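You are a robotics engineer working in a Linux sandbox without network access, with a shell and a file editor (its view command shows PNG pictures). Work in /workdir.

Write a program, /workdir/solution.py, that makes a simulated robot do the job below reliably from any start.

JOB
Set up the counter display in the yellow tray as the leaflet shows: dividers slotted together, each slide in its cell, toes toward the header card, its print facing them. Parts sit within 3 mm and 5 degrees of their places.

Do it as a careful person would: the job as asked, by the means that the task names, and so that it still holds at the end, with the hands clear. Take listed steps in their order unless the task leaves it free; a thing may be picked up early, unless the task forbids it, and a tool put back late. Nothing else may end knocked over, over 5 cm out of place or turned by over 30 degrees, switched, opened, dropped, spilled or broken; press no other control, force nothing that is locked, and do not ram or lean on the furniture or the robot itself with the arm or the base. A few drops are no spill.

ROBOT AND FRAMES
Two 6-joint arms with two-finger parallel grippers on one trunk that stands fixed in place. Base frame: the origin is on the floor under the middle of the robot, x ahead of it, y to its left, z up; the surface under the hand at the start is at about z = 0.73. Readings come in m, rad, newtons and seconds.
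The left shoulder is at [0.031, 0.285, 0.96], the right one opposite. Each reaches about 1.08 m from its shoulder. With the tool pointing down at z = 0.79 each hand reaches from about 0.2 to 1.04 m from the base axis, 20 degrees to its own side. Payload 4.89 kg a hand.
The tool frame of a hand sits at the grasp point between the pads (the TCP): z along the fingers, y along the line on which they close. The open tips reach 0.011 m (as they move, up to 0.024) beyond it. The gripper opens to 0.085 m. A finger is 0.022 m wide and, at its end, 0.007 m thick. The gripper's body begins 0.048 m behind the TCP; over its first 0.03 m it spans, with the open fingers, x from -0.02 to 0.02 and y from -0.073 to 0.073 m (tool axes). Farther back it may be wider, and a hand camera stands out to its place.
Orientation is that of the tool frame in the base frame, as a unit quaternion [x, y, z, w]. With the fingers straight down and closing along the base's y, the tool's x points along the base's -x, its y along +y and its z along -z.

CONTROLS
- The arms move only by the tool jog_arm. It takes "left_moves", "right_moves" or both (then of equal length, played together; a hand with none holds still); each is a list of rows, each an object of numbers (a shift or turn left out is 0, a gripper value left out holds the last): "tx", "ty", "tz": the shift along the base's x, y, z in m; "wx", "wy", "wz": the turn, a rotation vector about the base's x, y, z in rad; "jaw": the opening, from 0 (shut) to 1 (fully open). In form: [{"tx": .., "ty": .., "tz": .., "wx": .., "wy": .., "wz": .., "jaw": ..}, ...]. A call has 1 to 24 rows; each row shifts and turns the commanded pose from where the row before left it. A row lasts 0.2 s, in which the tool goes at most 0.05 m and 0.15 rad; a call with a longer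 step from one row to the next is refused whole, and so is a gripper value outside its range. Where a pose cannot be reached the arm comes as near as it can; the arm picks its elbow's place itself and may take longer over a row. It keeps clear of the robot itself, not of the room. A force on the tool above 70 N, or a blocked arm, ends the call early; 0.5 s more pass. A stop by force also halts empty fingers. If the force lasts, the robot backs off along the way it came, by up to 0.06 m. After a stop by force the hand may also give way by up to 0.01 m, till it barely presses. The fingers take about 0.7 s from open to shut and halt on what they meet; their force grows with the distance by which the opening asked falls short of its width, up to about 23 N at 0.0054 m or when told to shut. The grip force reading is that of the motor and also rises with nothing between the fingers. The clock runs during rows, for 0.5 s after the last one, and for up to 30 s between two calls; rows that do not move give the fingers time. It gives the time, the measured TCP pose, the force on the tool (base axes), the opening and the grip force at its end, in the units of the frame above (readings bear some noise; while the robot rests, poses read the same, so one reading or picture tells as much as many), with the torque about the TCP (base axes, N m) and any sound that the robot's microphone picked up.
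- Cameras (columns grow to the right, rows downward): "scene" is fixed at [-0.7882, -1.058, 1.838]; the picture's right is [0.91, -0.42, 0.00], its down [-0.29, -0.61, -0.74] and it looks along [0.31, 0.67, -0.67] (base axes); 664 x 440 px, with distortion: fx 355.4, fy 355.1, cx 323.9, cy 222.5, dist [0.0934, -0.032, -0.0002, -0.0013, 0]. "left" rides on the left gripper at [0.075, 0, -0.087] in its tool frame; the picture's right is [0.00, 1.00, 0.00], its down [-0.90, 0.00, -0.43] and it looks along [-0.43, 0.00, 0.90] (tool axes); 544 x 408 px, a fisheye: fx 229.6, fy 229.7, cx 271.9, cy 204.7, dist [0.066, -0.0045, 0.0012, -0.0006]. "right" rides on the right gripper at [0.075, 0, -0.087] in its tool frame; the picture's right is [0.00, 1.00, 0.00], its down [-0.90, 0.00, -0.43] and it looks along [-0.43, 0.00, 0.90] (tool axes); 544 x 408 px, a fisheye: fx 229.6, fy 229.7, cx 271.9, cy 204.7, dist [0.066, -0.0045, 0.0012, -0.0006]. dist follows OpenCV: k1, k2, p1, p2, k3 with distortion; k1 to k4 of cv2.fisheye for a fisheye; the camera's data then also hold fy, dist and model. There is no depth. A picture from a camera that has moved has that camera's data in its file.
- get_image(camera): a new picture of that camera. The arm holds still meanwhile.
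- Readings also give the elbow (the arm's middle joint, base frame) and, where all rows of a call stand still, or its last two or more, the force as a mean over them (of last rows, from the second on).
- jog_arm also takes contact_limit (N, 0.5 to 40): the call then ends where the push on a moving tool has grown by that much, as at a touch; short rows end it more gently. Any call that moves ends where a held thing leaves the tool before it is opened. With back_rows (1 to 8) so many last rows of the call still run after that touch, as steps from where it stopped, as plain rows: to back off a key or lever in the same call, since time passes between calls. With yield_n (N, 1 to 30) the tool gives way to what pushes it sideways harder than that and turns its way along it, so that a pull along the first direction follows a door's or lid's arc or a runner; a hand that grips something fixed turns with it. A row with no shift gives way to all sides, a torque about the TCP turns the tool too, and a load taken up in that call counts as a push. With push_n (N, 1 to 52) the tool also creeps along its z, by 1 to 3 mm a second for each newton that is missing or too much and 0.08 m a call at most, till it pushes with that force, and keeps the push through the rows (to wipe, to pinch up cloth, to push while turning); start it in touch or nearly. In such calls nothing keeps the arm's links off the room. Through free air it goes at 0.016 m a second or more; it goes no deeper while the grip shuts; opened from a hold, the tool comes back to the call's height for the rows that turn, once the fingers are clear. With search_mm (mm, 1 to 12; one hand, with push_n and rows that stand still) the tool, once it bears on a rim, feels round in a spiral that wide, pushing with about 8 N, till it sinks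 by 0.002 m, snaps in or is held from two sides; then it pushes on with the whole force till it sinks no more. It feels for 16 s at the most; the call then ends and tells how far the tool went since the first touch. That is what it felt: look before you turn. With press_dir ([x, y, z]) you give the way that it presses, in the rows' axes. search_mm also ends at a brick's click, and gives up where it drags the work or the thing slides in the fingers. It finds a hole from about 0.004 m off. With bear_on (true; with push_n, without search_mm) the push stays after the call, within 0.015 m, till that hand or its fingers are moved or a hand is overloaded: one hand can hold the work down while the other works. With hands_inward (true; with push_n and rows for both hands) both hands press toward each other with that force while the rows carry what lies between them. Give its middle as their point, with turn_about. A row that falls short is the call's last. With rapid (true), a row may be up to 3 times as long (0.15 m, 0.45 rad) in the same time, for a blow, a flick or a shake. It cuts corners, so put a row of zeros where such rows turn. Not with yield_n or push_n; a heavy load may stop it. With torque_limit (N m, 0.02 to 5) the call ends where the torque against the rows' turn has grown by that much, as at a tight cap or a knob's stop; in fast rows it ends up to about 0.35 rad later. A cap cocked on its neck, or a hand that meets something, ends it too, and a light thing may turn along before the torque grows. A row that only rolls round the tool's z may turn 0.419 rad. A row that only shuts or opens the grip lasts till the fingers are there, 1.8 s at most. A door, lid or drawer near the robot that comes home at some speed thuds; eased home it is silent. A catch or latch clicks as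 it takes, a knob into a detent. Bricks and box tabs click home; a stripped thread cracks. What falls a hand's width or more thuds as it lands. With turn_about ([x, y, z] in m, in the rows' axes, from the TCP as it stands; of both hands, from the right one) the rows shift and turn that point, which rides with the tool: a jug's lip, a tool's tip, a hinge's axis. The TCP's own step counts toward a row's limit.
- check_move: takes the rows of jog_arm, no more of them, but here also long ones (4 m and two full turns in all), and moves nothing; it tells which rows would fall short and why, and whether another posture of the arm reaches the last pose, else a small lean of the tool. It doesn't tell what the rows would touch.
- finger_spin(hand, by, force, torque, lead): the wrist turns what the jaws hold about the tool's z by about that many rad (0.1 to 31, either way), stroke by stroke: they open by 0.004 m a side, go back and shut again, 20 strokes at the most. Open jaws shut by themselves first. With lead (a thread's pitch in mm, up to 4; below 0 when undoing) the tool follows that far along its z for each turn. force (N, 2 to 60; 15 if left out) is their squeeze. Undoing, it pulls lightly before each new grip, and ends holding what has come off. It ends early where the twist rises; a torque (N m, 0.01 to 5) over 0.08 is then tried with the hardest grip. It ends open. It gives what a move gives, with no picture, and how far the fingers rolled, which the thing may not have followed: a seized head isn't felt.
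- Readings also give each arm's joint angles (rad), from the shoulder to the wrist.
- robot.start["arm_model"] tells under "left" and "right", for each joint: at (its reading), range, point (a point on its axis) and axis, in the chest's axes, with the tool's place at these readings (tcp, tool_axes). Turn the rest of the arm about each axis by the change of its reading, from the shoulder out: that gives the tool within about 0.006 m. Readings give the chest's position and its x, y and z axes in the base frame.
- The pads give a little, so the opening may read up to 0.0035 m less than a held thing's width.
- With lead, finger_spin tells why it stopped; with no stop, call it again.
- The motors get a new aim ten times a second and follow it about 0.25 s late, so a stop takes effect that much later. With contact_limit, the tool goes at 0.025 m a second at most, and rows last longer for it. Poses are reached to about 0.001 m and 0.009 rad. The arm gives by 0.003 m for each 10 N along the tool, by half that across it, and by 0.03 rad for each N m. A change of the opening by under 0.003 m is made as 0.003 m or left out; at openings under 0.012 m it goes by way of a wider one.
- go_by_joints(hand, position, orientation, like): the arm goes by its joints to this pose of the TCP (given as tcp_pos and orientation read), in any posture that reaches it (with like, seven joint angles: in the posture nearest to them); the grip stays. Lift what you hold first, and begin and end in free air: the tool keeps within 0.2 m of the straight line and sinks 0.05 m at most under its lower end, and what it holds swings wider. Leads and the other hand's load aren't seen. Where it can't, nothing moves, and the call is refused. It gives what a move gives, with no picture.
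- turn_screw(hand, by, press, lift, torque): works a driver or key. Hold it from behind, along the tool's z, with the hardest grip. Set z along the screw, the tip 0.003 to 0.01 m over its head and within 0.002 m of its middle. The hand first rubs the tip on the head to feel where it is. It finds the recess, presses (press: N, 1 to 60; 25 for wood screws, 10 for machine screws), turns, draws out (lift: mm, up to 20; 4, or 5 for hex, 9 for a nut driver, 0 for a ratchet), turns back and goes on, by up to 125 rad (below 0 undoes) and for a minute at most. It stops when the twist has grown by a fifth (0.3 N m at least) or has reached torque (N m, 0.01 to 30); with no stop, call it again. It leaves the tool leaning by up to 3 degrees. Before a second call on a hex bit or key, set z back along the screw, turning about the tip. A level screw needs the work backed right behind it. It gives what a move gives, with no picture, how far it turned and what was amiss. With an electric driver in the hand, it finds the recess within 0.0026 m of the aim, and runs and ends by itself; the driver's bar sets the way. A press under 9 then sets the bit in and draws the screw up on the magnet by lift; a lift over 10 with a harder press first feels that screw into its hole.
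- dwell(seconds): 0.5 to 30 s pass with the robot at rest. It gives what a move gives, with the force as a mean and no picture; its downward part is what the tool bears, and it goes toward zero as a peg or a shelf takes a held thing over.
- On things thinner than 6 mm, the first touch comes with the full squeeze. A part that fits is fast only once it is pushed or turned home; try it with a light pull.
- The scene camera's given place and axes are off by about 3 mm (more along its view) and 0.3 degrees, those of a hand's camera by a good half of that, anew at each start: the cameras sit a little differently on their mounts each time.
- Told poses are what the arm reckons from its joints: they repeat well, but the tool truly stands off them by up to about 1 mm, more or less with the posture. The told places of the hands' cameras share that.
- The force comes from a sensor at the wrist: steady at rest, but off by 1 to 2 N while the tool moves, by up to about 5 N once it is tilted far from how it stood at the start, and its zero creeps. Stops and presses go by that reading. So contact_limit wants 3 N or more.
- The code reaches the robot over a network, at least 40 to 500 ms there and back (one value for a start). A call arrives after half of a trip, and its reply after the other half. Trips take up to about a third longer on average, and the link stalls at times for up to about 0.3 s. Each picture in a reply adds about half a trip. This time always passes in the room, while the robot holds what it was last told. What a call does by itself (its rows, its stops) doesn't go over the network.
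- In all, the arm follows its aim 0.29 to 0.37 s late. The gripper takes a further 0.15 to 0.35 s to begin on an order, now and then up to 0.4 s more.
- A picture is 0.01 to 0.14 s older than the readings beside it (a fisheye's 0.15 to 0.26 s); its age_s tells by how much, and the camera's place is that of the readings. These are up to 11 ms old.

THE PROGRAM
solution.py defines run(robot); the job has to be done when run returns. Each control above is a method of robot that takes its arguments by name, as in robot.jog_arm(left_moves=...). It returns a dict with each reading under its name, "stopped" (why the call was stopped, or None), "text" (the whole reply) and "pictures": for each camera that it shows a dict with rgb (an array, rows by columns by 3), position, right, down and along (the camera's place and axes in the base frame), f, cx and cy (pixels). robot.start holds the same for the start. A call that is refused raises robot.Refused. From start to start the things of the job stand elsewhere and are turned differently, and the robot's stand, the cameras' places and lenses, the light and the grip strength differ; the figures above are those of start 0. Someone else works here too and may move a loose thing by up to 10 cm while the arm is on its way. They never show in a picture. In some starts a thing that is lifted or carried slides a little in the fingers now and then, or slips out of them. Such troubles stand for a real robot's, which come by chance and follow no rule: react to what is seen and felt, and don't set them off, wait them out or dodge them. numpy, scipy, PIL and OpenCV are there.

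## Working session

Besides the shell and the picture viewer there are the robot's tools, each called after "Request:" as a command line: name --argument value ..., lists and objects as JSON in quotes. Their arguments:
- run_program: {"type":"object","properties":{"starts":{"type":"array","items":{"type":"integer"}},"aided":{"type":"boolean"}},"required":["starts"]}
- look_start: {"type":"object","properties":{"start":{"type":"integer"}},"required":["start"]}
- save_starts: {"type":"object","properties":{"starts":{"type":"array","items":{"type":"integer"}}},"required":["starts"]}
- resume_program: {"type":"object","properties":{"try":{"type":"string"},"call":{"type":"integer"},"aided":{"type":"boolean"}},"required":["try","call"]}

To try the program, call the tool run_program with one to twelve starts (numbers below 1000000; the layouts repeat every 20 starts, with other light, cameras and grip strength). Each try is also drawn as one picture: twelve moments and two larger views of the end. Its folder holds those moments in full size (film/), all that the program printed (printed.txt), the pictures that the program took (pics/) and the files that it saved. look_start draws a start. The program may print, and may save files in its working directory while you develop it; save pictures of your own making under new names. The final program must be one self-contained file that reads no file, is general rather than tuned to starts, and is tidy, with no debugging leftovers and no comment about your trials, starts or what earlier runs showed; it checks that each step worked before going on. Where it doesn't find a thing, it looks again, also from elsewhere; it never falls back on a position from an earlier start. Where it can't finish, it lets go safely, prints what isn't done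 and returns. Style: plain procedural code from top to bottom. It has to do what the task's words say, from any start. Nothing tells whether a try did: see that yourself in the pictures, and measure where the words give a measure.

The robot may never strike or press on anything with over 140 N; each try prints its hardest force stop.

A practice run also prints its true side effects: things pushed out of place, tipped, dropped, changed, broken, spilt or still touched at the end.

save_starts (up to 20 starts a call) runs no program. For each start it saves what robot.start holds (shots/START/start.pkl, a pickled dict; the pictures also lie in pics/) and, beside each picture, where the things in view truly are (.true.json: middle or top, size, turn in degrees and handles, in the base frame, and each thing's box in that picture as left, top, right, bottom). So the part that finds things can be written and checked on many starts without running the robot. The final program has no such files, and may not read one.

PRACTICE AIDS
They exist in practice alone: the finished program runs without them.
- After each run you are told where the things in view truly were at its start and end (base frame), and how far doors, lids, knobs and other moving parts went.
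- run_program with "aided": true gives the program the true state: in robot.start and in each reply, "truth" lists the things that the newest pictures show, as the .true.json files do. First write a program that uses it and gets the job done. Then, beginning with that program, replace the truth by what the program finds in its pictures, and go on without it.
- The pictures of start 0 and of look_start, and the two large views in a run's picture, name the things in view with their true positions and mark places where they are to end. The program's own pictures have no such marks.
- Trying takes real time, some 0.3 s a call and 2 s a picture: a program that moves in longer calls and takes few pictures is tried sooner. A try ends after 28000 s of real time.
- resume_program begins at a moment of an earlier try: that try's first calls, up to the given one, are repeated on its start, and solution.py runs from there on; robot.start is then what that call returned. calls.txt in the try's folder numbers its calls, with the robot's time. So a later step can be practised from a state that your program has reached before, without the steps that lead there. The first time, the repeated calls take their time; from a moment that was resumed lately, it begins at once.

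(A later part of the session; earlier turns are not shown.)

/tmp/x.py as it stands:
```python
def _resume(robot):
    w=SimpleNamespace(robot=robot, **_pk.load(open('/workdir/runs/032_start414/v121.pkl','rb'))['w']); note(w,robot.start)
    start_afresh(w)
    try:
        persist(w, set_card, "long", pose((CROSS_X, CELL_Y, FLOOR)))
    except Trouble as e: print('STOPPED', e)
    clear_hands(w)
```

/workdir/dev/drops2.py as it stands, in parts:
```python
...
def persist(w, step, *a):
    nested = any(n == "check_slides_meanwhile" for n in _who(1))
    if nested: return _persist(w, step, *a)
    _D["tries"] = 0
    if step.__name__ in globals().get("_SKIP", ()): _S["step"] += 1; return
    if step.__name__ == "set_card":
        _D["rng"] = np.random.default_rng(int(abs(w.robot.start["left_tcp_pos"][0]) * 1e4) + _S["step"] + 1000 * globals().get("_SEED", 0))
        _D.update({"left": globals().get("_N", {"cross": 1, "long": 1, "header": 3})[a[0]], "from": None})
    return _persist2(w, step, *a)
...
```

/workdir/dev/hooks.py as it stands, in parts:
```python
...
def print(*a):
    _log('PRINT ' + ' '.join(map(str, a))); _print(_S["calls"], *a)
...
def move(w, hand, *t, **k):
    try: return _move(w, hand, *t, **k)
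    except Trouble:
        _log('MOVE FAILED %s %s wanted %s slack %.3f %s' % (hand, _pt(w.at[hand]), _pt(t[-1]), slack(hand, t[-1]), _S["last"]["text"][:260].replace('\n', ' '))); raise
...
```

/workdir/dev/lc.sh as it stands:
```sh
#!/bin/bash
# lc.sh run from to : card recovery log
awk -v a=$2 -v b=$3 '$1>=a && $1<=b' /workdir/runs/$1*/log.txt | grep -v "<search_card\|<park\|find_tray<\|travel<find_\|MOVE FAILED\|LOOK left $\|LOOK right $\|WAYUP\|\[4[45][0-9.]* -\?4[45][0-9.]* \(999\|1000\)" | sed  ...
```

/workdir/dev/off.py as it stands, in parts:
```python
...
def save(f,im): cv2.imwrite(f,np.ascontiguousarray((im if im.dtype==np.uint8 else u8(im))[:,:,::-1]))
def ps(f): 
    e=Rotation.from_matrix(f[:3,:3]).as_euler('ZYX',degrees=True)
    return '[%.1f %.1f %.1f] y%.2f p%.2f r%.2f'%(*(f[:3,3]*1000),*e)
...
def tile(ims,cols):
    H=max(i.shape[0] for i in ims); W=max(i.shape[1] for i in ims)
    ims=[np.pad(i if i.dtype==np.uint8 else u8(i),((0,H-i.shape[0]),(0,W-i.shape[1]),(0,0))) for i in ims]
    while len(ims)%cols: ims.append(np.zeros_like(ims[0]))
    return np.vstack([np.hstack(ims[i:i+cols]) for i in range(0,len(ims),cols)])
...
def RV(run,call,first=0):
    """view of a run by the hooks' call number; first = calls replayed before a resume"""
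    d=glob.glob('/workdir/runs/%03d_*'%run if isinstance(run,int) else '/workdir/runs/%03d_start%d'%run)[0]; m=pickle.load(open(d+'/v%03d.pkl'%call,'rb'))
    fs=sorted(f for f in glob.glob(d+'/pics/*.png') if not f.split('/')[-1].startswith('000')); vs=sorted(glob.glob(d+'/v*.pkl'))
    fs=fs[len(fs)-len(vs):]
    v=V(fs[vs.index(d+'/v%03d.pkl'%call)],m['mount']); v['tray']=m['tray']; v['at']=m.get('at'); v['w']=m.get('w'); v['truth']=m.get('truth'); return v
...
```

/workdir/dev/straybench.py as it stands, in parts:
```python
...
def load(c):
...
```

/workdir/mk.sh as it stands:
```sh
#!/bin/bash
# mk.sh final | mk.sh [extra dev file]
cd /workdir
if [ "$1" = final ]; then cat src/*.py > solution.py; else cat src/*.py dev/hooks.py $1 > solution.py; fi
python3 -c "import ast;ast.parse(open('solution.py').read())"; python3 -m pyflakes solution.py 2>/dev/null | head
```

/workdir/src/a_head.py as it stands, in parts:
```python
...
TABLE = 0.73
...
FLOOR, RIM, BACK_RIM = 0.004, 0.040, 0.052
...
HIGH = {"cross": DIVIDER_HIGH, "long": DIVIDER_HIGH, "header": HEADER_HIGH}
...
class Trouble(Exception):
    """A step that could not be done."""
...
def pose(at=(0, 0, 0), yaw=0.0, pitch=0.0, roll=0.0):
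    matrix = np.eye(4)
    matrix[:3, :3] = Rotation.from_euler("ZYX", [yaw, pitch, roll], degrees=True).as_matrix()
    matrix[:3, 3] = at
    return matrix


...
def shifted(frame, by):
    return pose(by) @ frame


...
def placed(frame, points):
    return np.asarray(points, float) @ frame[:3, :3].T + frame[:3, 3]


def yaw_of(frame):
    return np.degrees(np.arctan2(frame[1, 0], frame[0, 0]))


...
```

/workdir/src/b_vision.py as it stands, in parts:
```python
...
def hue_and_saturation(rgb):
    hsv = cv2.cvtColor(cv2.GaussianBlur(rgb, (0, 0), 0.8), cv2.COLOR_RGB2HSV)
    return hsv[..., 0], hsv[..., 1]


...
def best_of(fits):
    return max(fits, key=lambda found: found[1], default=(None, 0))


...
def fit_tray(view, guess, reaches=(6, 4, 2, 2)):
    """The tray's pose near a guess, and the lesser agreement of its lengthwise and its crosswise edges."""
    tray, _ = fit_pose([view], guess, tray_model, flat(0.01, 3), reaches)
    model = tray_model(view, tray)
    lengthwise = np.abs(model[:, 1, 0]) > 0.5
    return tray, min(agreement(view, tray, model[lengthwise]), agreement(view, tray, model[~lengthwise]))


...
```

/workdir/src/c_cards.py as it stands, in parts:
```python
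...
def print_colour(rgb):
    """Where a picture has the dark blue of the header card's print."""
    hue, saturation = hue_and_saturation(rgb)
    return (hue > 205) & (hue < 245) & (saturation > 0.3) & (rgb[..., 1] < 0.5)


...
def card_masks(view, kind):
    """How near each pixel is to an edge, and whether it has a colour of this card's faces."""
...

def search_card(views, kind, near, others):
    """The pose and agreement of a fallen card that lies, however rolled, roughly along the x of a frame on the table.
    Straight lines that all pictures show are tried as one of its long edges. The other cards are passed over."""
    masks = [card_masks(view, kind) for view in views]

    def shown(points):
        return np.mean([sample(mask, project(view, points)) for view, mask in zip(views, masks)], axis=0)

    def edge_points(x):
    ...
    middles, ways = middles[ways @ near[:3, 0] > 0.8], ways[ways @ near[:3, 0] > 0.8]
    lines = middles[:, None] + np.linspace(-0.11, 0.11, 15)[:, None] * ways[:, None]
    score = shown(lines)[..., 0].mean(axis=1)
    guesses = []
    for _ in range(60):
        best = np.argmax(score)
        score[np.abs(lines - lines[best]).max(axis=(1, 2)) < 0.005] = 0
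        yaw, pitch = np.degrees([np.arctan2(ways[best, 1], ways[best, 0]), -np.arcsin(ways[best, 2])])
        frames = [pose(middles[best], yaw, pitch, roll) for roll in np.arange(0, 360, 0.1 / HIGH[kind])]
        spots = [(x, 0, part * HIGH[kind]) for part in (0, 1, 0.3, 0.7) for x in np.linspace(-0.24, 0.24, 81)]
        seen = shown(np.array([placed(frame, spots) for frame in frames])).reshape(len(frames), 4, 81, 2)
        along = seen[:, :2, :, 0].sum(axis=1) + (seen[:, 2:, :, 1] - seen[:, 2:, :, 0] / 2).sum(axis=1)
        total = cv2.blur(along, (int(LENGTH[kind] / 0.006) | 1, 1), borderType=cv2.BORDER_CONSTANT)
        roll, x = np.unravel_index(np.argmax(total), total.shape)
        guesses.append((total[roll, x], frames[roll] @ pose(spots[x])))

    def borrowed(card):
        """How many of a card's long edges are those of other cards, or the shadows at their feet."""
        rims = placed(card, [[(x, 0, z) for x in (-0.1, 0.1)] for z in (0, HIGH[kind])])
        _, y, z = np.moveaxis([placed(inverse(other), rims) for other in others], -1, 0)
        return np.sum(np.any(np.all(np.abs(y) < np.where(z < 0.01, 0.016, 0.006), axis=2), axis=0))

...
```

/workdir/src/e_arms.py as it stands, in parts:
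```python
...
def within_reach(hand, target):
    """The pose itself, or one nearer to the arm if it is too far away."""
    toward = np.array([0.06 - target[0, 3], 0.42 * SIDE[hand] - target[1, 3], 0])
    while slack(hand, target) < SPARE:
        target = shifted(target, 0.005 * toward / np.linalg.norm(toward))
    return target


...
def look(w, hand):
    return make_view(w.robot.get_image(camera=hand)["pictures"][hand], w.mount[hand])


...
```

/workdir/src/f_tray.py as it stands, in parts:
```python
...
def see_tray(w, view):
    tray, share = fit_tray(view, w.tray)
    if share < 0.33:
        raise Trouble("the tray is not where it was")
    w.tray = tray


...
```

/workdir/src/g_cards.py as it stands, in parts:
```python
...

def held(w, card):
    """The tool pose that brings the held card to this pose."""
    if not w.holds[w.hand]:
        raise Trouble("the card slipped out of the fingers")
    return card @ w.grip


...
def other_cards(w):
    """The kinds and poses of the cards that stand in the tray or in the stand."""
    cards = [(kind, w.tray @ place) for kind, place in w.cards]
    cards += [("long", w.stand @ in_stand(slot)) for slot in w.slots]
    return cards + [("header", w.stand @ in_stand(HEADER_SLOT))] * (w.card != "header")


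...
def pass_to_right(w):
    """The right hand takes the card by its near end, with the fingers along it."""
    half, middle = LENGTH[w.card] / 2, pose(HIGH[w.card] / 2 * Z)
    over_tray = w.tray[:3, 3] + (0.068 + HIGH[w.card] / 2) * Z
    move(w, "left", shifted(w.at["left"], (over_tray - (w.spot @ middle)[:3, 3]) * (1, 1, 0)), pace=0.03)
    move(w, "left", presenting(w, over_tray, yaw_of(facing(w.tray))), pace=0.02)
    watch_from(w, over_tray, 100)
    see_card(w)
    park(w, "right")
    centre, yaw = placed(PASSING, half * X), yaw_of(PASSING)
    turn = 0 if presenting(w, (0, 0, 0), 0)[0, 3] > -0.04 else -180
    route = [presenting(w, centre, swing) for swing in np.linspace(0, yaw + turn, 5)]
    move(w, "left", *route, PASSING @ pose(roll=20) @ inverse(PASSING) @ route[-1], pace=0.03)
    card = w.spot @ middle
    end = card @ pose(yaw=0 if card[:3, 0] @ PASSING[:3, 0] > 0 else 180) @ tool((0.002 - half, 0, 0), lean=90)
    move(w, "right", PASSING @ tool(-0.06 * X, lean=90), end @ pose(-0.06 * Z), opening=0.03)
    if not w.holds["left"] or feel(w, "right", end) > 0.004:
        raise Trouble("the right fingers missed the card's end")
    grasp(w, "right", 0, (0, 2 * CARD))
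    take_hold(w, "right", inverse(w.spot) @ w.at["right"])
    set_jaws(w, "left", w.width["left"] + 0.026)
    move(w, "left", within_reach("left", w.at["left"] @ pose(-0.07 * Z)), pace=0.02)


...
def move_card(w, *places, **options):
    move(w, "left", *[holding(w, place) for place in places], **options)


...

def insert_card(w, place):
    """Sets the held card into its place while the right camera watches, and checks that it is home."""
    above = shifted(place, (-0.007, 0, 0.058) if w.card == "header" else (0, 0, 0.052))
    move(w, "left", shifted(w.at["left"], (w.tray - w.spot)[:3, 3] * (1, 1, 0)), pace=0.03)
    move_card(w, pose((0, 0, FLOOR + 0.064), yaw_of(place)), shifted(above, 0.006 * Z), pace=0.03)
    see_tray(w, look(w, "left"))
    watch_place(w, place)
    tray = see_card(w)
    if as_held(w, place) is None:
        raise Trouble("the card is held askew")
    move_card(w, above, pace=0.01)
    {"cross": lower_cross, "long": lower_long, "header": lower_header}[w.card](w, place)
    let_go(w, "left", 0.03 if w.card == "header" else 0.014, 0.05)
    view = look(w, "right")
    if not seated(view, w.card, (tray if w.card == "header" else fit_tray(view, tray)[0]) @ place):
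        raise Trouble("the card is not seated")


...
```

```bash
cd /workdir; python3 dev/dropsum.py 037_start501; grep -n "DROP header" runs/037_start501/log.txt; grep -h "LOOK left" runs/037_start501/log.txt | awk '$1>=440 && $1<=720' | cut -c1-220 | grep -i "header"; grep -h "CARD " runs/037_start501/log.txt | awk '$1>=440' | sed 's/.*<find_fallen_card//' | awk '{ if (substr($NF,3)+0>0.55) print }' | cut -c1-150
```

```text
037_start501
  32 cross at 226 | z40 p0 r0 sh0.79 |  | ok 56s
  81 long at 56 | z44 p-5 r90 sh0.99 | pass | ok 115s
  146 long at 194 | z38 p-0 r-5 sh0.86 |  | ok 55s
  194 long at 177 | z25 p0 r87 sh0.99 | pass | ok 116s
  446 header at 311 | z81 p4 r2 sh0.90 | 482:fallen card was not found.; 517:fallen card was not found.; | ok 285s
  542 header at 293 | z24 p0 r90 sh0.98 | pass | ok 154s
  591 header at 140 | z49 p-3 r79 sh0.98 | 627:fallen card was not found.; pass | ok 249s
734:446 1122 DROP header at 311 from the tray
1033:542 1413 DROP header at 293 from the tray
1119:591 1578 DROP header at 140 from the tray
450 1132 find_tray<start_afresh: LOOK left header [0.774, 0.392, 0.813] y-5 t5
546 1423 find_tray<start_afresh: LOOK left header [0.744, 0.303, 0.753] y-5 t90
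595 1588 find_tray<start_afresh: LOOK left header [0.73, 0.191, 0.779] y-3 t79
672 1836 insert_card<insert_card: LOOK left header [0.81, 0.044, 0.861] y-92 t0
: CARD [774.8 392.6 811.1] y-4.6 p4.2 r1.9 sh0.90
: CARD [745.1 303.4 753.8] y-4.8 p-0.0 r89.9 sh0.96
: CARD [745.3 303.0 753.7] y-4.8 p0.1 r90.5 sh0.98
: CARD [745.3 303.1 753.9] y-4.8 p0.1 r90.7 sh0.98
: CARD [730.2 191.1 779.2] y-3.3 p-3.6 r79.1 sh0.93
: CARD [730.5 191.1 779.1] y-3.2 p-3.4 r79.2 sh0.98
```

```bash
cd /workdir; dev/lc.sh 037_start501 446 470 170 | cut -c1-170 | grep -v "look_from\|travel"; dev/lc.sh 037_start501 518 535 170 | cut -c1-170| grep -v "look_from\|travel"; dev/lc.sh 037_start501 591 640 170 | cut -c1-170| grep -v "look_from\|travel"
```

```text
446 1122 DROP header at 311 from the tray
447 1123 PRINT Trying again: dropped on purpose.
461 1152 find_fallen_card: LOOK left blue so[0.785, 0.682, 0.745] y-90 t0
461 1152 best_of: CARD [772.6 399.6 670.3] y-4.7 p3.2 r-179.0 sh0.39
461 1152 best_of: CARD [771.0 344.8 698.4] y-4.5 p4.0 r126.5 sh0.41
461 1152 best_of: CARD [747.0 233.8 666.9] y-3.3 p2.0 r28.4 sh0.38
531 1362 best_of: CARD [771.9 403.1 668.3] y-5.6 p1.6 r-177.0 sh0.45
531 1362 best_of: CARD [770.0 345.6 697.3] y-4.5 p4.3 r127.7 sh0.41
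531 1362 best_of: CARD [774.8 392.6 811.1] y-4.6 p4.2 r1.9 sh0.90
533 1383 reach_for_card: l [749.7 391.7 919.9] h-4.9 F[0.4, -0.1, -0.1] w18.9 g0.1 
534 1388 feel: l [747.9 391.4 886.0] h-4.4 F[1.0, -0.4, 0.7] w18.9 g0.0 
535 1390 grasp: l [747.9 391.5 886.1] h-4.4 F[0.9, 0.0, 0.6] w3.0 g15.9 
591 1578 DROP header at 140 from the tray
592 1579 PRINT Trying again: dropped on purpose.
606 1608 best_of: CARD [728.7 154.4 784.6] y-0.0 p-3.3 r84.3 sh0.42
606 1608 best_of: CARD [722.9 162.3 750.6] y-10.0 p6.1 r92.1 sh0.42
606 1608 best_of: CARD [713.5 104.6 722.1] y-3.7 p3.8 r53.8 sh0.32
617 1642 best_of: CARD [806.0 131.9 744.3] y53.2 p-13.6 r46.3 sh0.31
617 1642 best_of: CARD [719.2 158.5 772.4] y14.5 p-11.2 r87.2 sh0.35
617 1642 best_of: CARD [751.5 297.8 793.0] y72.8 p24.4 r81.0 sh0.49
627 1673 best_of: CARD [680.8 156.2 821.4] y-28.0 p-27.0 r83.5 sh0.38
627 1673 best_of: CARD [644.7 170.8 766.2] y-29.8 p-26.4 r75.6 sh0.33
627 1673 best_of: CARD [637.5 162.0 738.7] y-32.9 p-25.0 r52.8 sh0.37
627 1673 PRINT Trying again: the fallen card was not found.
```

```bash
cd /workdir; ls runs/037_start501/v4[5-6]*.pkl | tr '\n' ' '; ls runs/037_start501/v{59,60}*.pkl | tr '\n' ' '
```

```text
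runs/037_start501/v450.pkl runs/037_start501/v453.pkl runs/037_start501/v455.pkl runs/037_start501/v457.pkl runs/037_start501/v459.pkl runs/037_start501/v461.pkl runs/037_start501/v464.pkl runs/037_start501/v466.pkl runs/037_start501/v468.pkl runs/037_start501/v595.pkl runs/037_start501/v598.pkl runs/037_start501/v600.pkl runs/037_start501/v602.pkl runs/037_start501/v604.pkl runs/037_start501/v606.pkl runs/037_start501/v609.pkl 
```

```bash
cd /workdir; cat > /tmp/a.py <<'EOF'
exec(open('dev/off.py').read())
vs=[RV((37,501),c) for c in (453,455,457,459,461)]+[RV((37,501),c) for c in (598,600,602,604,606)]
save('/tmp/t.png',cv2.resize(tile([v['rgb'] for v in vs],5),None,fx=0.72,fy=0.72,interpolation=cv2.INTER_AREA))
print(ps(vs[0]['w']['spot']),ps(vs[5]['w']['spot']))
EOF
python3 /tmp/a.py; cat dev/cardbench.py
```

```text
[753.3 359.0 797.8] y-4.70 p0.00 r0.11 [708.9 192.7 797.2] y-4.47 p-0.23 r0.01
exec(open('/workdir/dev/off.py').read())
import sys, time
from multiprocessing import Pool
if len(sys.argv)>1: exec(open(sys.argv[1]).read())
CASES=[(17,(39,41,43),'cross',(785,94,-15),(818.4,167.4,733.6)),(17,(56,58,60),'cross',(818,167,-14),(815.8,153,732.1)),
 (17,(81,83,85),'cross',(650,141,-135),(634.4,153.2,773.2)),(17,(143,145,147),'long',(739,-14,-16),(748.5,8.2,771.1)),
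 (17,(204,206,208),'long',(739,-15,-16),(740.5,-10.4,770.6)),(17,(273,275,277),'long',(737,52,-2.5),(738,52,751)),
 (18,(59,61,63),'cross',(696,152,-88),(696,152,751)),(18,(65,67,69),'cross',(696,152,-88),(696,152,751)),
 (16,(15,17,19,21),'long',(672,-68,13),(671,-68,763)),(16,(33,35,37,39),'long',None,None),(16,(51,53,55,57),'long',None,None),(16,(69,71,73,75),'header',None,None)]
def one(c):
    run,calls,kind,near,true,seed=c
    V_=[RV(run,k) for k in calls]; tray=V_[0]['tray']
    if near is None:
        import re
        L=[l for l in open(glob.glob('/workdir/runs/016*/log.txt')[0]) if ' set_jaws' in l and int(l.split()[0])<calls[0]][-1]
        x,y,z,h=map(float,re.search(r'\[(\S+) (\S+) (\S+)\] h(\S+)',L).groups()); near=(x,y,h)
        if calls[0]==51: near=(x+140*np.cos(np.radians(h)),y+140*np.sin(np.radians(h)),h)
    others=[]
    if run==17 and calls[0]>100 or run==16: others.append(tray@pose((CROSS_X,0,FLOOR),90))
    if run==17 and calls[0]>200: others.append(tray@pose((CROSS_X,-CELL_Y,FLOOR)))
    if run==17 and calls[0]>270: others.append(tray@pose((CROSS_X,0,FLOOR)))
    st={17:pose((0.8635,0.28,TABLE),-15.3),16:pose((0.8106,0.2168,TABLE),13.4),18:pose((.853,.429,TABLE),1)}[run]
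    n={39:[0,1,3,4],56:[0,1,3,4],81:[0,1,3,4],143:[1,3,4],204:[3,4],273:[4],59:[0,1,3,4],65:[0,1,3,4],15:[1,3,4],33:[3,4],51:[4],69:[]}[calls[0]]
    others+=[st@in_stand((*STAND_SLOTS,HEADER_SLOT)[k]) for k in n]
    near=np.array(near)+np.random.default_rng(seed).normal(size=3)*(12,12,4)*(seed>0); t=time.time(); card,sh=search_card(V_,kind,pose((near[0]/1000,near[1]/1000,TABLE),near[2]),others)
    return '%s %s %s -> %s sh %.2f  true %s (%.1fs)'%(run,calls[0],kind,None if card is None else ps(card@pose(HIGH[kind]/2*Z)),sh,true,time.time()-t)
with Pool(2) as p: print('\n'.join(p.map(one,[c+(k,) for c in CASES for k in range(3)])))
```

View /tmp/t.png

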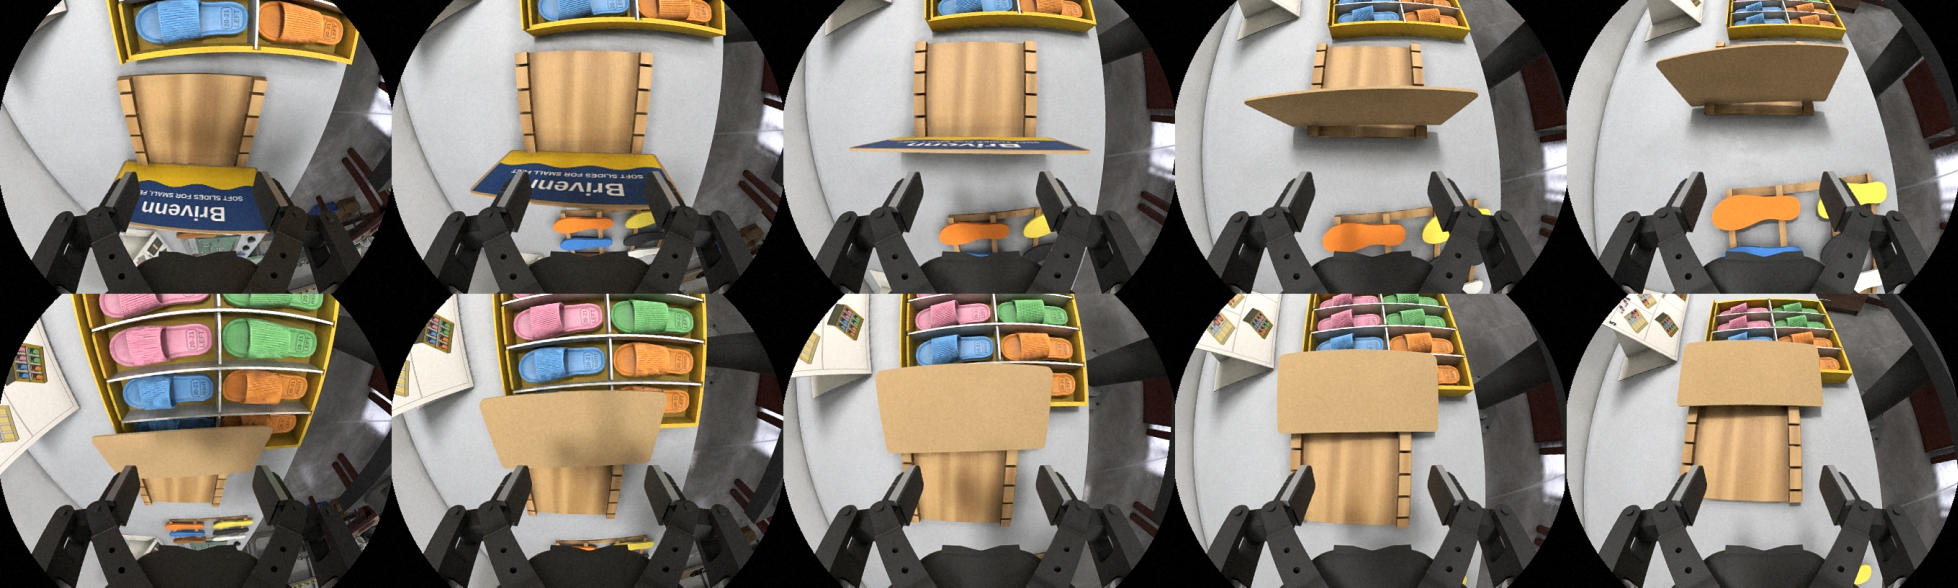

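```bash
cd /workdir; nproc; cat > dev/fallbench.py <<'EOF'
# bench of the fallen-card search on recorded pictures: python3 dev/fallbench.py GLOB KIND [patch.py]
exec(open('/workdir/dev/off.py').read())
import time,re
from multiprocessing import Pool
if len(sys.argv)>3: exec(open(sys.argv[3]).read())
cases=[]
for d in sorted(glob.glob('/workdir/runs/'+sys.argv[1])):
    run,start=map(int,re.search(r'(\d+)_start(\d+)',d).groups()); group=[]; first=True
    for l in open(d+'/log.txt'):
        if re.search(r' find_fallen_card<\w+: LOOK',l): group.append(int(l.split()[0]))
        if len(group)==5:
            if first: cases.append(((run,start),tuple(group)))
            first=False; group=[]
        if 'PRINT' in l or 'draw_card_out' in l: first=True
def one(c):
    run,calls=c
    m=pickle.load(open(glob.glob('/workdir/runs/%03d_start%d'%run)[0]+'/v%03d.pkl'%calls[0],'rb'))['w']
    if sys.argv[2] not in ('all',m['card']): return None
    vs=[RV(run,k) for k in calls]; w=SimpleNamespace(**m); t=time.time()
    others=[card for _,card in other_cards(w)]; near=pose((*w.spot[:2,3],TABLE),yaw_of(w.spot))
    fits=[search_card(vs[f:f+3],w.card,near,others) for f in range(3)]
    card,sh=best_of(fits); mid=placed(card,HIGH[w.card]/2*Z)
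    name={'header':'header','long':'one-slo','cross':'three'}[w.card]
    T=[x for v in vs for x in (v['truth'] or []) if x['name'].startswith(name)]
    err=min([np.linalg.norm(mid-x['centre']) for x in T],default=9)
    return '%s %s %-6s %s sh %s err %.0f %s (%.1fs)'%(run[1],calls[0],w.card,ps(card@pose(HIGH[w.card]/2*Z)),' '.join('%.2f'%f[1] for f in fits),err*1000,'ok' if sh>0.6 and err<0.008 else 'MISS' if sh<=0.6 else 'WRONG',time.time()-t)
with Pool(os.cpu_count()) as p: R=[r for r in p.map(one,cases,1) if r]
print('\n'.join(r for r in R if ' ok ' not in r or len(R)<30)); print(sum(' ok ' in r for r in R),'of',len(R))
EOF
time OMP_NUM_THREADS=1 python3 dev/fallbench.py '03[27]_start*' header
```

```text
2
401 333 header [716.2 178.8 781.7] y-4.14 p-3.35 r77.70 sh 0.94 0.96 0.98 err 2 ok (14.2s)
419 382 header [811.9 246.4 773.9] y11.75 p0.21 r73.22 sh 0.94 0.96 0.98 err 1 ok (14.7s)
501 453 header [771.0 344.8 698.4] y-4.49 p3.95 r126.52 sh 0.39 0.41 0.38 err 124 MISS (13.4s)
501 488 header [772.7 406.8 676.6] y-2.94 p5.45 r-172.25 sh 0.46 0.43 0.36 err 137 MISS (15.2s)
501 523 header [774.8 392.6 811.1] y-4.56 p4.21 r1.89 sh 0.45 0.41 0.90 err 2 ok (13.8s)
501 549 header [745.3 303.1 753.9] y-4.80 p0.06 r90.67 sh 0.96 0.98 0.98 err 2 ok (15.5s)
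501 598 header [722.9 162.3 750.6] y-10.02 p6.07 r92.13 sh 0.42 0.42 0.32 err 41 MISS (14.3s)
501 633 header [730.5 191.1 779.1] y-3.24 p-3.42 r79.21 sh 0.93 0.40 0.98 err 1 ok (15.1s)
502 551 header [779.2 119.1 779.9] y25.03 p3.05 r78.84 sh 0.92 0.96 0.98 err 2 ok (14.6s)
502 624 header [782.3 124.2 778.9] y26.31 p3.25 r79.15 sh 0.90 0.95 0.98 err 3 ok (14.5s)
502 695 header [791.5 161.0 765.0] y27.42 p5.90 r80.64 sh 0.88 0.95 0.95 err 2 ok (14.1s)
505 622 header [757.8 285.2 781.1] y0.30 p-1.63 r46.88 sh 0.71 0.91 0.92 err 3 ok (15.3s)
505 653 header [756.1 286.1 781.2] y0.37 p-1.45 r46.09 sh 0.38 0.94 0.94 err 3 ok (14.8s)
505 684 header [800.4 330.1 765.9] y1.35 p0.92 r78.92 sh 0.94 0.97 0.97 err 2 ok (14.7s)
506 449 header [756.4 187.4 772.2] y2.02 p-4.55 r63.66 sh 0.96 0.97 0.97 err 2 ok (14.8s)
506 513 header [752.2 195.4 769.7] y-4.76 p-6.25 r69.72 sh 0.94 0.98 0.97 err 2 ok (14.6s)
508 477 header [840.7 232.8 753.7] y-14.94 p0.16 r90.55 sh 0.95 0.98 0.98 err 2 ok (14.7s)
511 472 header [702.6 158.1 772.5] y18.74 p1.72 r73.92 sh 0.94 0.98 0.97 err 1 ok (14.6s)
517 488 header [769.0 158.4 787.6] y-6.14 p0.04 r33.40 sh 0.62 0.94 0.93 err 1 ok (14.7s)
16 of 19
real	2m25.847s
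user	4m30.033s
sys	0m6.947s
```

```bash
cd /workdir; cp -r src bak/src_c11a; python3 - <<'EOF'
import re
p='src/c_cards.py'; s=open(p).read()
old="""        frames = [pose(middles[best], yaw, pitch, roll) for roll in np.arange(0, 360, 0.1 / HIGH[kind])]
"""
new="""        frames = [pose(middles[best], yaw, pitch, roll) for roll in np.arange(0, 360, 0.1 / HIGH[kind])]
        frames = [frame for frame in frames if placed(frame, HIGH[kind] * Z)[2] > TABLE - 0.005]
"""
assert old in s; open(p,'w').write(s.replace(old,new))
EOF
cat > /tmp/a.py <<'EOF'
exec(open('dev/off.py').read())
import inspect
src=open('src/c_cards.py').read()
i=src.index('def search_card'); body=src[i:].replace("    def borrowed(card):","    global G,E; G=guesses; E=ends\n    def borrowed(card):")
exec(body)
for calls in ((453,455,457,459,461),(598,600,602,604,606)):
    vs=[RV((37,501),c) for c in calls]; w=SimpleNamespace(**vs[0]['w'])
    others=[card for _,card in other_cards(w)]; near=pose((*w.spot[:2,3],TABLE),yaw_of(w.spot))
    for f in range(3):
        card,sh=search_card(vs[f:f+3],'header',near,others)
        print(calls[0],f,ps(card@pose(0.0675*Z)),sh)
        for t,c in sorted(G,key=lambda g:-g[0])[:6]: print('    %.2f'%t,ps(c@pose(0.0675*Z)))
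ims=[]
for v in vs:
    m=card_masks(v,'header'); ims.append(np.dstack([m[...,0],m[...,1]*0.6,m[...,0]]))
save('/tmp/t.png',cv2.resize(tile(ims,5),None,fx=0.72,fy=0.72,interpolation=cv2.INTER_AREA))
EOF
python3 /tmp/a.py
```

```text
453 0 [730.3 295.3 738.6] y-4.95 p0.20 r90.84 0.45930232558139533
    2.46 [727.3 263.5 733.2] y-1.02 p-3.26 r-97.78
    2.43 [753.6 292.1 732.8] y-5.11 p5.30 r-97.04
    2.42 [768.6 332.7 733.7] y-5.93 p0.00 r91.11
    2.42 [769.2 326.3 737.8] y-4.70 p3.50 r100.74
    2.42 [775.8 327.0 733.9] y-3.88 p6.52 r98.52
    2.41 [759.8 329.8 735.1] y-9.84 p-7.38 r97.04
453 1 [729.0 260.4 731.7] y-2.39 p-0.77 r96.52 0.4883720930232558
    2.52 [780.1 328.3 731.0] y-7.56 p9.72 r93.33
    2.52 [782.8 286.0 737.7] y-10.41 p35.40 r-119.26
    2.49 [780.8 332.1 738.2] y-6.34 p2.04 r101.48
    2.48 [775.8 332.1 738.4] y-4.70 p4.00 r102.22
    2.48 [737.2 334.6 735.6] y-6.75 p-9.32 r100.74
    2.46 [773.8 329.0 728.7] y-6.99 p5.71 r94.81
453 2 [774.9 392.4 813.1] y-4.56 p4.21 r2.16 0.9321705426356589
    2.91 [773.5 387.9 815.8] y-4.70 p3.81 r8.15
    2.87 [772.6 389.0 809.3] y-5.52 p-1.23 r8.15
    2.83 [769.6 331.9 755.3] y-6.99 p3.43 r74.07
    2.83 [760.8 331.3 757.1] y-5.52 p8.53 r76.30
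    2.80 [774.3 351.8 775.0] y-4.70 p4.49 r80.00
    2.77 [766.8 354.9 766.7] y-5.27 p2.86 r67.41
598 0 [728.7 154.4 784.6] y-0.04 p-3.25 r84.25 0.4200877693878251
    2.65 [721.8 166.5 775.1] y-0.97 p-6.01 r-79.26
    2.64 [691.1 165.7 748.8] y0.43 p-16.27 r-96.30
    2.50 [737.5 160.7 781.3] y5.61 p1.57 r-81.48
    2.47 [735.1 154.3 785.1] y-1.61 p-2.86 r-81.48
    2.47 [707.9 156.2 769.4] y1.64 p-11.64 r-85.93
    2.40 [731.2 153.2 783.1] y-1.93 p-0.32 r-78.52
598 1 [722.9 162.3 750.6] y-10.02 p6.07 r92.13 0.4244186046511628
    3.00 [718.2 183.3 774.6] y3.12 p-12.12 r-93.33
    2.88 [711.5 166.1 753.5] y0.92 p-9.42 r-91.11
    2.72 [723.6 159.9 747.7] y-8.96 p5.29 r-89.63
    2.36 [708.9 138.8 745.8] y1.24 p-4.07 r-90.37
    1.83 [724.5 129.0 799.5] y-8.29 p14.90 r-77.78
    1.81 [712.5 120.6 792.9] y-8.29 p12.50 r-74.07
598 2 [674.2 115.4 750.8] y-1.46 p1.90 r81.66 0.45467006995651355
    2.08 [750.4 117.8 745.8] y-0.39 p0.00 r-107.41
    2.05 [762.6 106.1 720.4] y-17.30 p29.16 r-116.30
    2.05 [747.9 114.5 744.6] y-2.43 p1.23 r-106.67
    2.04 [678.6 118.8 749.5] y-0.66 p1.90 r-107.41
    2.03 [762.8 109.9 732.6] y-14.12 p22.49 r-121.48
    2.03 [758.3 117.1 746.3] y1.24 p-0.63 r-106.67
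```

View /tmp/t.png

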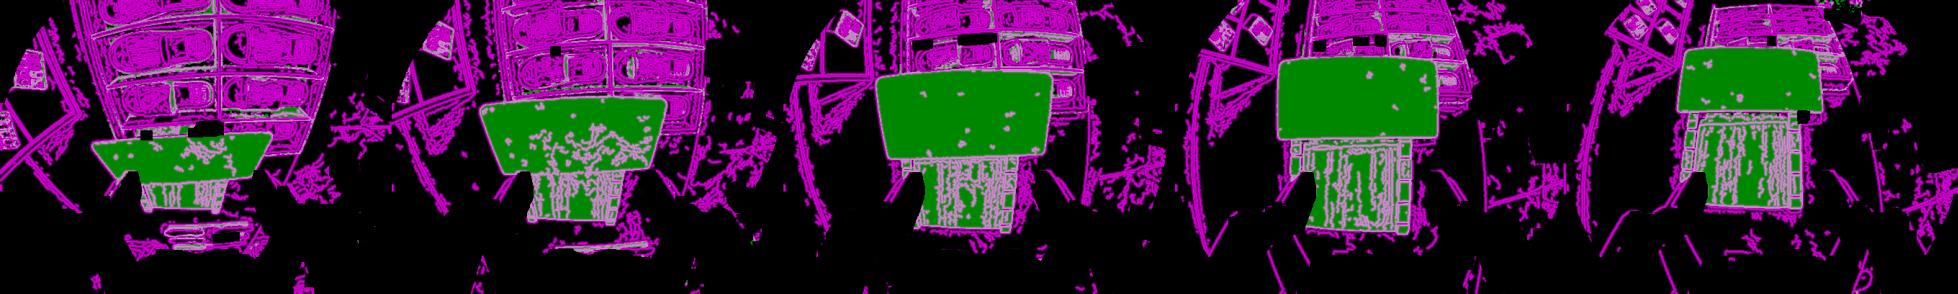

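```bash
cd /workdir; cat > /tmp/p1.py <<'EOF'
def card_masks(view, kind):
    smooth = np.uint8(np.clip(200 * cv2.GaussianBlur(view["rgb"], (0, 0), 0.8), 0, 255))
    distance = cv2.distanceTransform(255 - cv2.Canny(smooth, 18, 36), cv2.DIST_L2, 3)
    hue, saturation = hue_and_saturation(view["rgb"])
    warm = (hue > 22) & (hue < 44)
    face, edges = (saturation < 0.2) | warm & (saturation < 0.45), np.exp(-distance ** 2 / 4)
    if kind == "header":
        face = print_colour(view["rgb"]) | warm & (saturation > 0.2) & (saturation < 0.62)
        broad = cv2.erode(np.uint8(face), np.ones((7, 7), np.uint8))
        edges *= 0.5 + 0.5 * cv2.dilate(broad, np.ones((19, 19), np.uint8))
    return np.float32(np.dstack([edges, face]) * view["clear"][..., None])
EOF
time OMP_NUM_THREADS=1 python3 dev/fallbench.py '03[27]_start*' header /tmp/p1.py
```

```text
401 333 header [716.2 178.8 781.7] y-4.14 p-3.35 r77.70 sh 0.94 0.96 0.98 err 2 ok (10.3s)
419 382 header [811.9 246.4 773.9] y11.75 p0.21 r73.22 sh 0.94 0.96 0.98 err 1 ok (9.9s)
501 453 header [774.9 392.4 813.1] y-4.56 p4.24 r2.16 sh 0.44 0.41 0.94 err 1 ok (10.2s)
501 488 header [774.9 392.6 810.6] y-4.54 p4.20 r1.78 sh 0.46 0.41 0.87 err 3 ok (10.2s)
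501 523 header [774.8 392.6 811.1] y-4.56 p4.20 r1.89 sh 0.46 0.40 0.91 err 2 ok (9.7s)
501 549 header [745.2 303.1 753.9] y-4.78 p-0.01 r90.68 sh 0.96 0.98 0.98 err 1 ok (8.8s)
501 598 header [730.7 191.2 779.2] y-3.27 p-3.38 r79.22 sh 0.93 0.95 0.98 err 1 ok (9.8s)
501 633 header [730.5 191.1 779.1] y-3.24 p-3.42 r79.21 sh 0.93 0.96 0.98 err 1 ok (9.7s)
502 551 header [779.3 119.1 779.9] y25.03 p3.07 r78.84 sh 0.92 0.96 0.98 err 2 ok (9.9s)
502 624 header [782.3 124.2 778.9] y26.32 p3.22 r79.15 sh 0.90 0.95 0.98 err 2 ok (10.0s)
502 695 header [791.6 161.0 765.0] y27.40 p5.95 r80.65 sh 0.88 0.95 0.95 err 2 ok (9.3s)
505 622 header [757.8 285.2 781.1] y0.30 p-1.63 r46.88 sh 0.85 0.91 0.92 err 3 ok (9.9s)
505 653 header [756.1 286.1 781.2] y0.38 p-1.45 r46.10 sh 0.88 0.94 0.95 err 3 ok (10.1s)
505 684 header [800.4 330.1 765.9] y1.35 p0.92 r78.92 sh 0.94 0.97 0.97 err 2 ok (9.0s)
506 449 header [756.4 187.4 772.2] y2.02 p-4.55 r63.66 sh 0.96 0.97 0.97 err 2 ok (9.8s)
506 513 header [752.2 195.4 769.7] y-4.76 p-6.25 r69.73 sh 0.95 0.98 0.97 err 2 ok (9.8s)
508 477 header [840.4 232.5 753.5] y-14.92 p0.02 r90.66 sh 0.95 0.98 0.98 err 2 ok (9.2s)
511 472 header [702.6 158.2 772.5] y18.73 p1.79 r73.92 sh 0.94 0.98 0.97 err 1 ok (9.5s)
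517 488 header [769.0 158.4 787.6] y-6.14 p0.04 r33.40 sh 0.92 0.95 0.93 err 1 ok (10.4s)
19 of 19
real	1m39.854s
user	3m4.316s
sys	0m3.773s
```

```bash
cd /workdir; python3 - <<'EOF'
p='src/c_cards.py'; s=open(p).read()
old=s[s.index('def card_masks'):s.index('def search_card')]
new='''def card_masks(view, kind):
    """How near each pixel is to an edge, and whether it has a colour of this card's faces.
    The header card falls among the slides, so edges count more beside a broad patch of its colours."""
    smooth = np.uint8(np.clip(200 * cv2.GaussianBlur(view["rgb"], (0, 0), 0.8), 0, 255))
    edges = np.exp(-cv2.distanceTransform(255 - cv2.Canny(smooth, 18, 36), cv2.DIST_L2, 3) ** 2 / 4)
    hue, saturation = hue_and_saturation(view["rgb"])
    warm = (hue > 22) & (hue < 44)
    face = (saturation < 0.2) | warm & (saturation < 0.45)
    if kind == "header":
        face = print_colour(view["rgb"]) | warm & (saturation > 0.2) & (saturation < 0.62)
        broad = cv2.erode(np.uint8(face), np.ones((7, 7), np.uint8))
        edges *= 0.5 + 0.5 * cv2.dilate(broad, np.ones((19, 19), np.uint8))
    return np.float32(np.dstack([edges, face]) * view["clear"][..., None])


'''
open(p,'w').write(s.replace(old,new))

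p='src/g_cards.py'; s=open(p).read()
old='''    move(w, "left", shifted(w.at["left"], (over_tray - (w.spot @ middle)[:3, 3]) * (1, 1, 0)), pace=0.03)
'''
new='''    carry_over_tray(w)
'''
assert old in s; s=s.replace(old,new)
old='''    move(w, "left", shifted(w.at["left"], (w.tray - w.spot)[:3, 3] * (1, 1, 0)), pace=0.03)
    move_card(w, pose((0, 0, FLOOR + 0.064), yaw_of(place)), shifted(above, 0.006 * Z), pace=0.03)
    see_tray(w, look(w, "left"))
'''
new='''    carry_over_tray(w)
    see_tray_below(w, above)
'''
assert old in s; s=s.replace(old,new)
old='''def held(w, card):
'''
new='''def carry_over_tray(w):
    across = (w.tray - w.spot @ pose(HIGH[w.card] / 2 * Z))[:3, 3] * (1, 1, 0)
    move(w, "left", within_reach("left", shifted(w.at["left"], across)), pace=0.03)


def held(w, card):
'''
assert old in s; s=s.replace(old,new)
old='''def insert_card(w, place):
'''
new='''def see_tray_below(w, above):
    """Brings the card above its place and measures the tray; from a little aside if the hand hides too much of it."""
    route = [pose((0, 0, FLOOR + 0.064), yaw_of(above))]
    for along in (0, -0.045, 0.045):
        move_card(w, *route, above @ pose((along, 0, 0.006)), pace=0.03)
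        route, (tray, share) = [], fit_tray(look(w, "left"), w.tray)
        if share > 0.55:
            w.tray = tray
            return
    raise Trouble("the tray is not where it was")


def insert_card(w, place):
'''
assert old in s; s=s.replace(old,new)
open(p,'w').write(s)
EOF
grep -n "def pass_to_right" -A8 src/g_cards.py; grep -h "see_tray<insert_card: tray" runs/03[0-7]_start*/log.txt -H | awk '{ s=substr($NF,3)+0; if (s>0.33 && s<0.8) print }' | cut -c1-160
```

```text
319:def pass_to_right(w):
320-    """The right hand takes the card by its near end, with the fingers along it."""
321-    half, middle = LENGTH[w.card] / 2, pose(HIGH[w.card] / 2 * Z)
322-    over_tray = w.tray[:3, 3] + (0.068 + HIGH[w.card] / 2) * Z
323-    carry_over_tray(w)
324-    move(w, "left", presenting(w, over_tray, yaw_of(facing(w.tray))), pace=0.02)
325-    watch_from(w, over_tray, 100)
326-    see_card(w)
327-    park(w, "right")
runs/032_start401/log.txt:371 1014 see_tray<insert_card: tray [671.9 51.7 730.0] y-1.6 p0.0 r0.0 sh0.78
runs/032_start406/log.txt:290  705 see_tray<insert_card: tray [739.0 42.8 730.0] y5.1 p0.0 r0.0 sh0.79
runs/032_start413/log.txt:122  293 see_tray<insert_card: tray [732.9 91.5 730.0] y178.5 p0.0 r0.0 sh0.66
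runs/032_start415/log.txt:307  731 see_tray<insert_card: tray [666.8 -58.4 730.0] y3.7 p0.0 r0.0 sh0.79
runs/037_start503/log.txt: 55  141 see_tray<insert_card: tray [673.8 -68.1 730.0] y0.9 p0.0 r0.0 sh0.40
runs/037_start509/log.txt:110  271 see_tray<insert_card: tray [705.1 -4.0 730.0] y-2.9 p0.0 r0.0 sh0.52
```

```bash
cd /workdir; sed -i 's/1000 \* globals().get("_SEED", 0))/1000 * globals().get("_SEED", {}).get(a[0], 0))/' dev/drops2.py; cat dev/drops2.py > /tmp/x.py; echo '_SEED={"cross":1,"long":1}' >> /tmp/x.py; ./mk.sh /tmp/x.py
```

```text
(no output)
```

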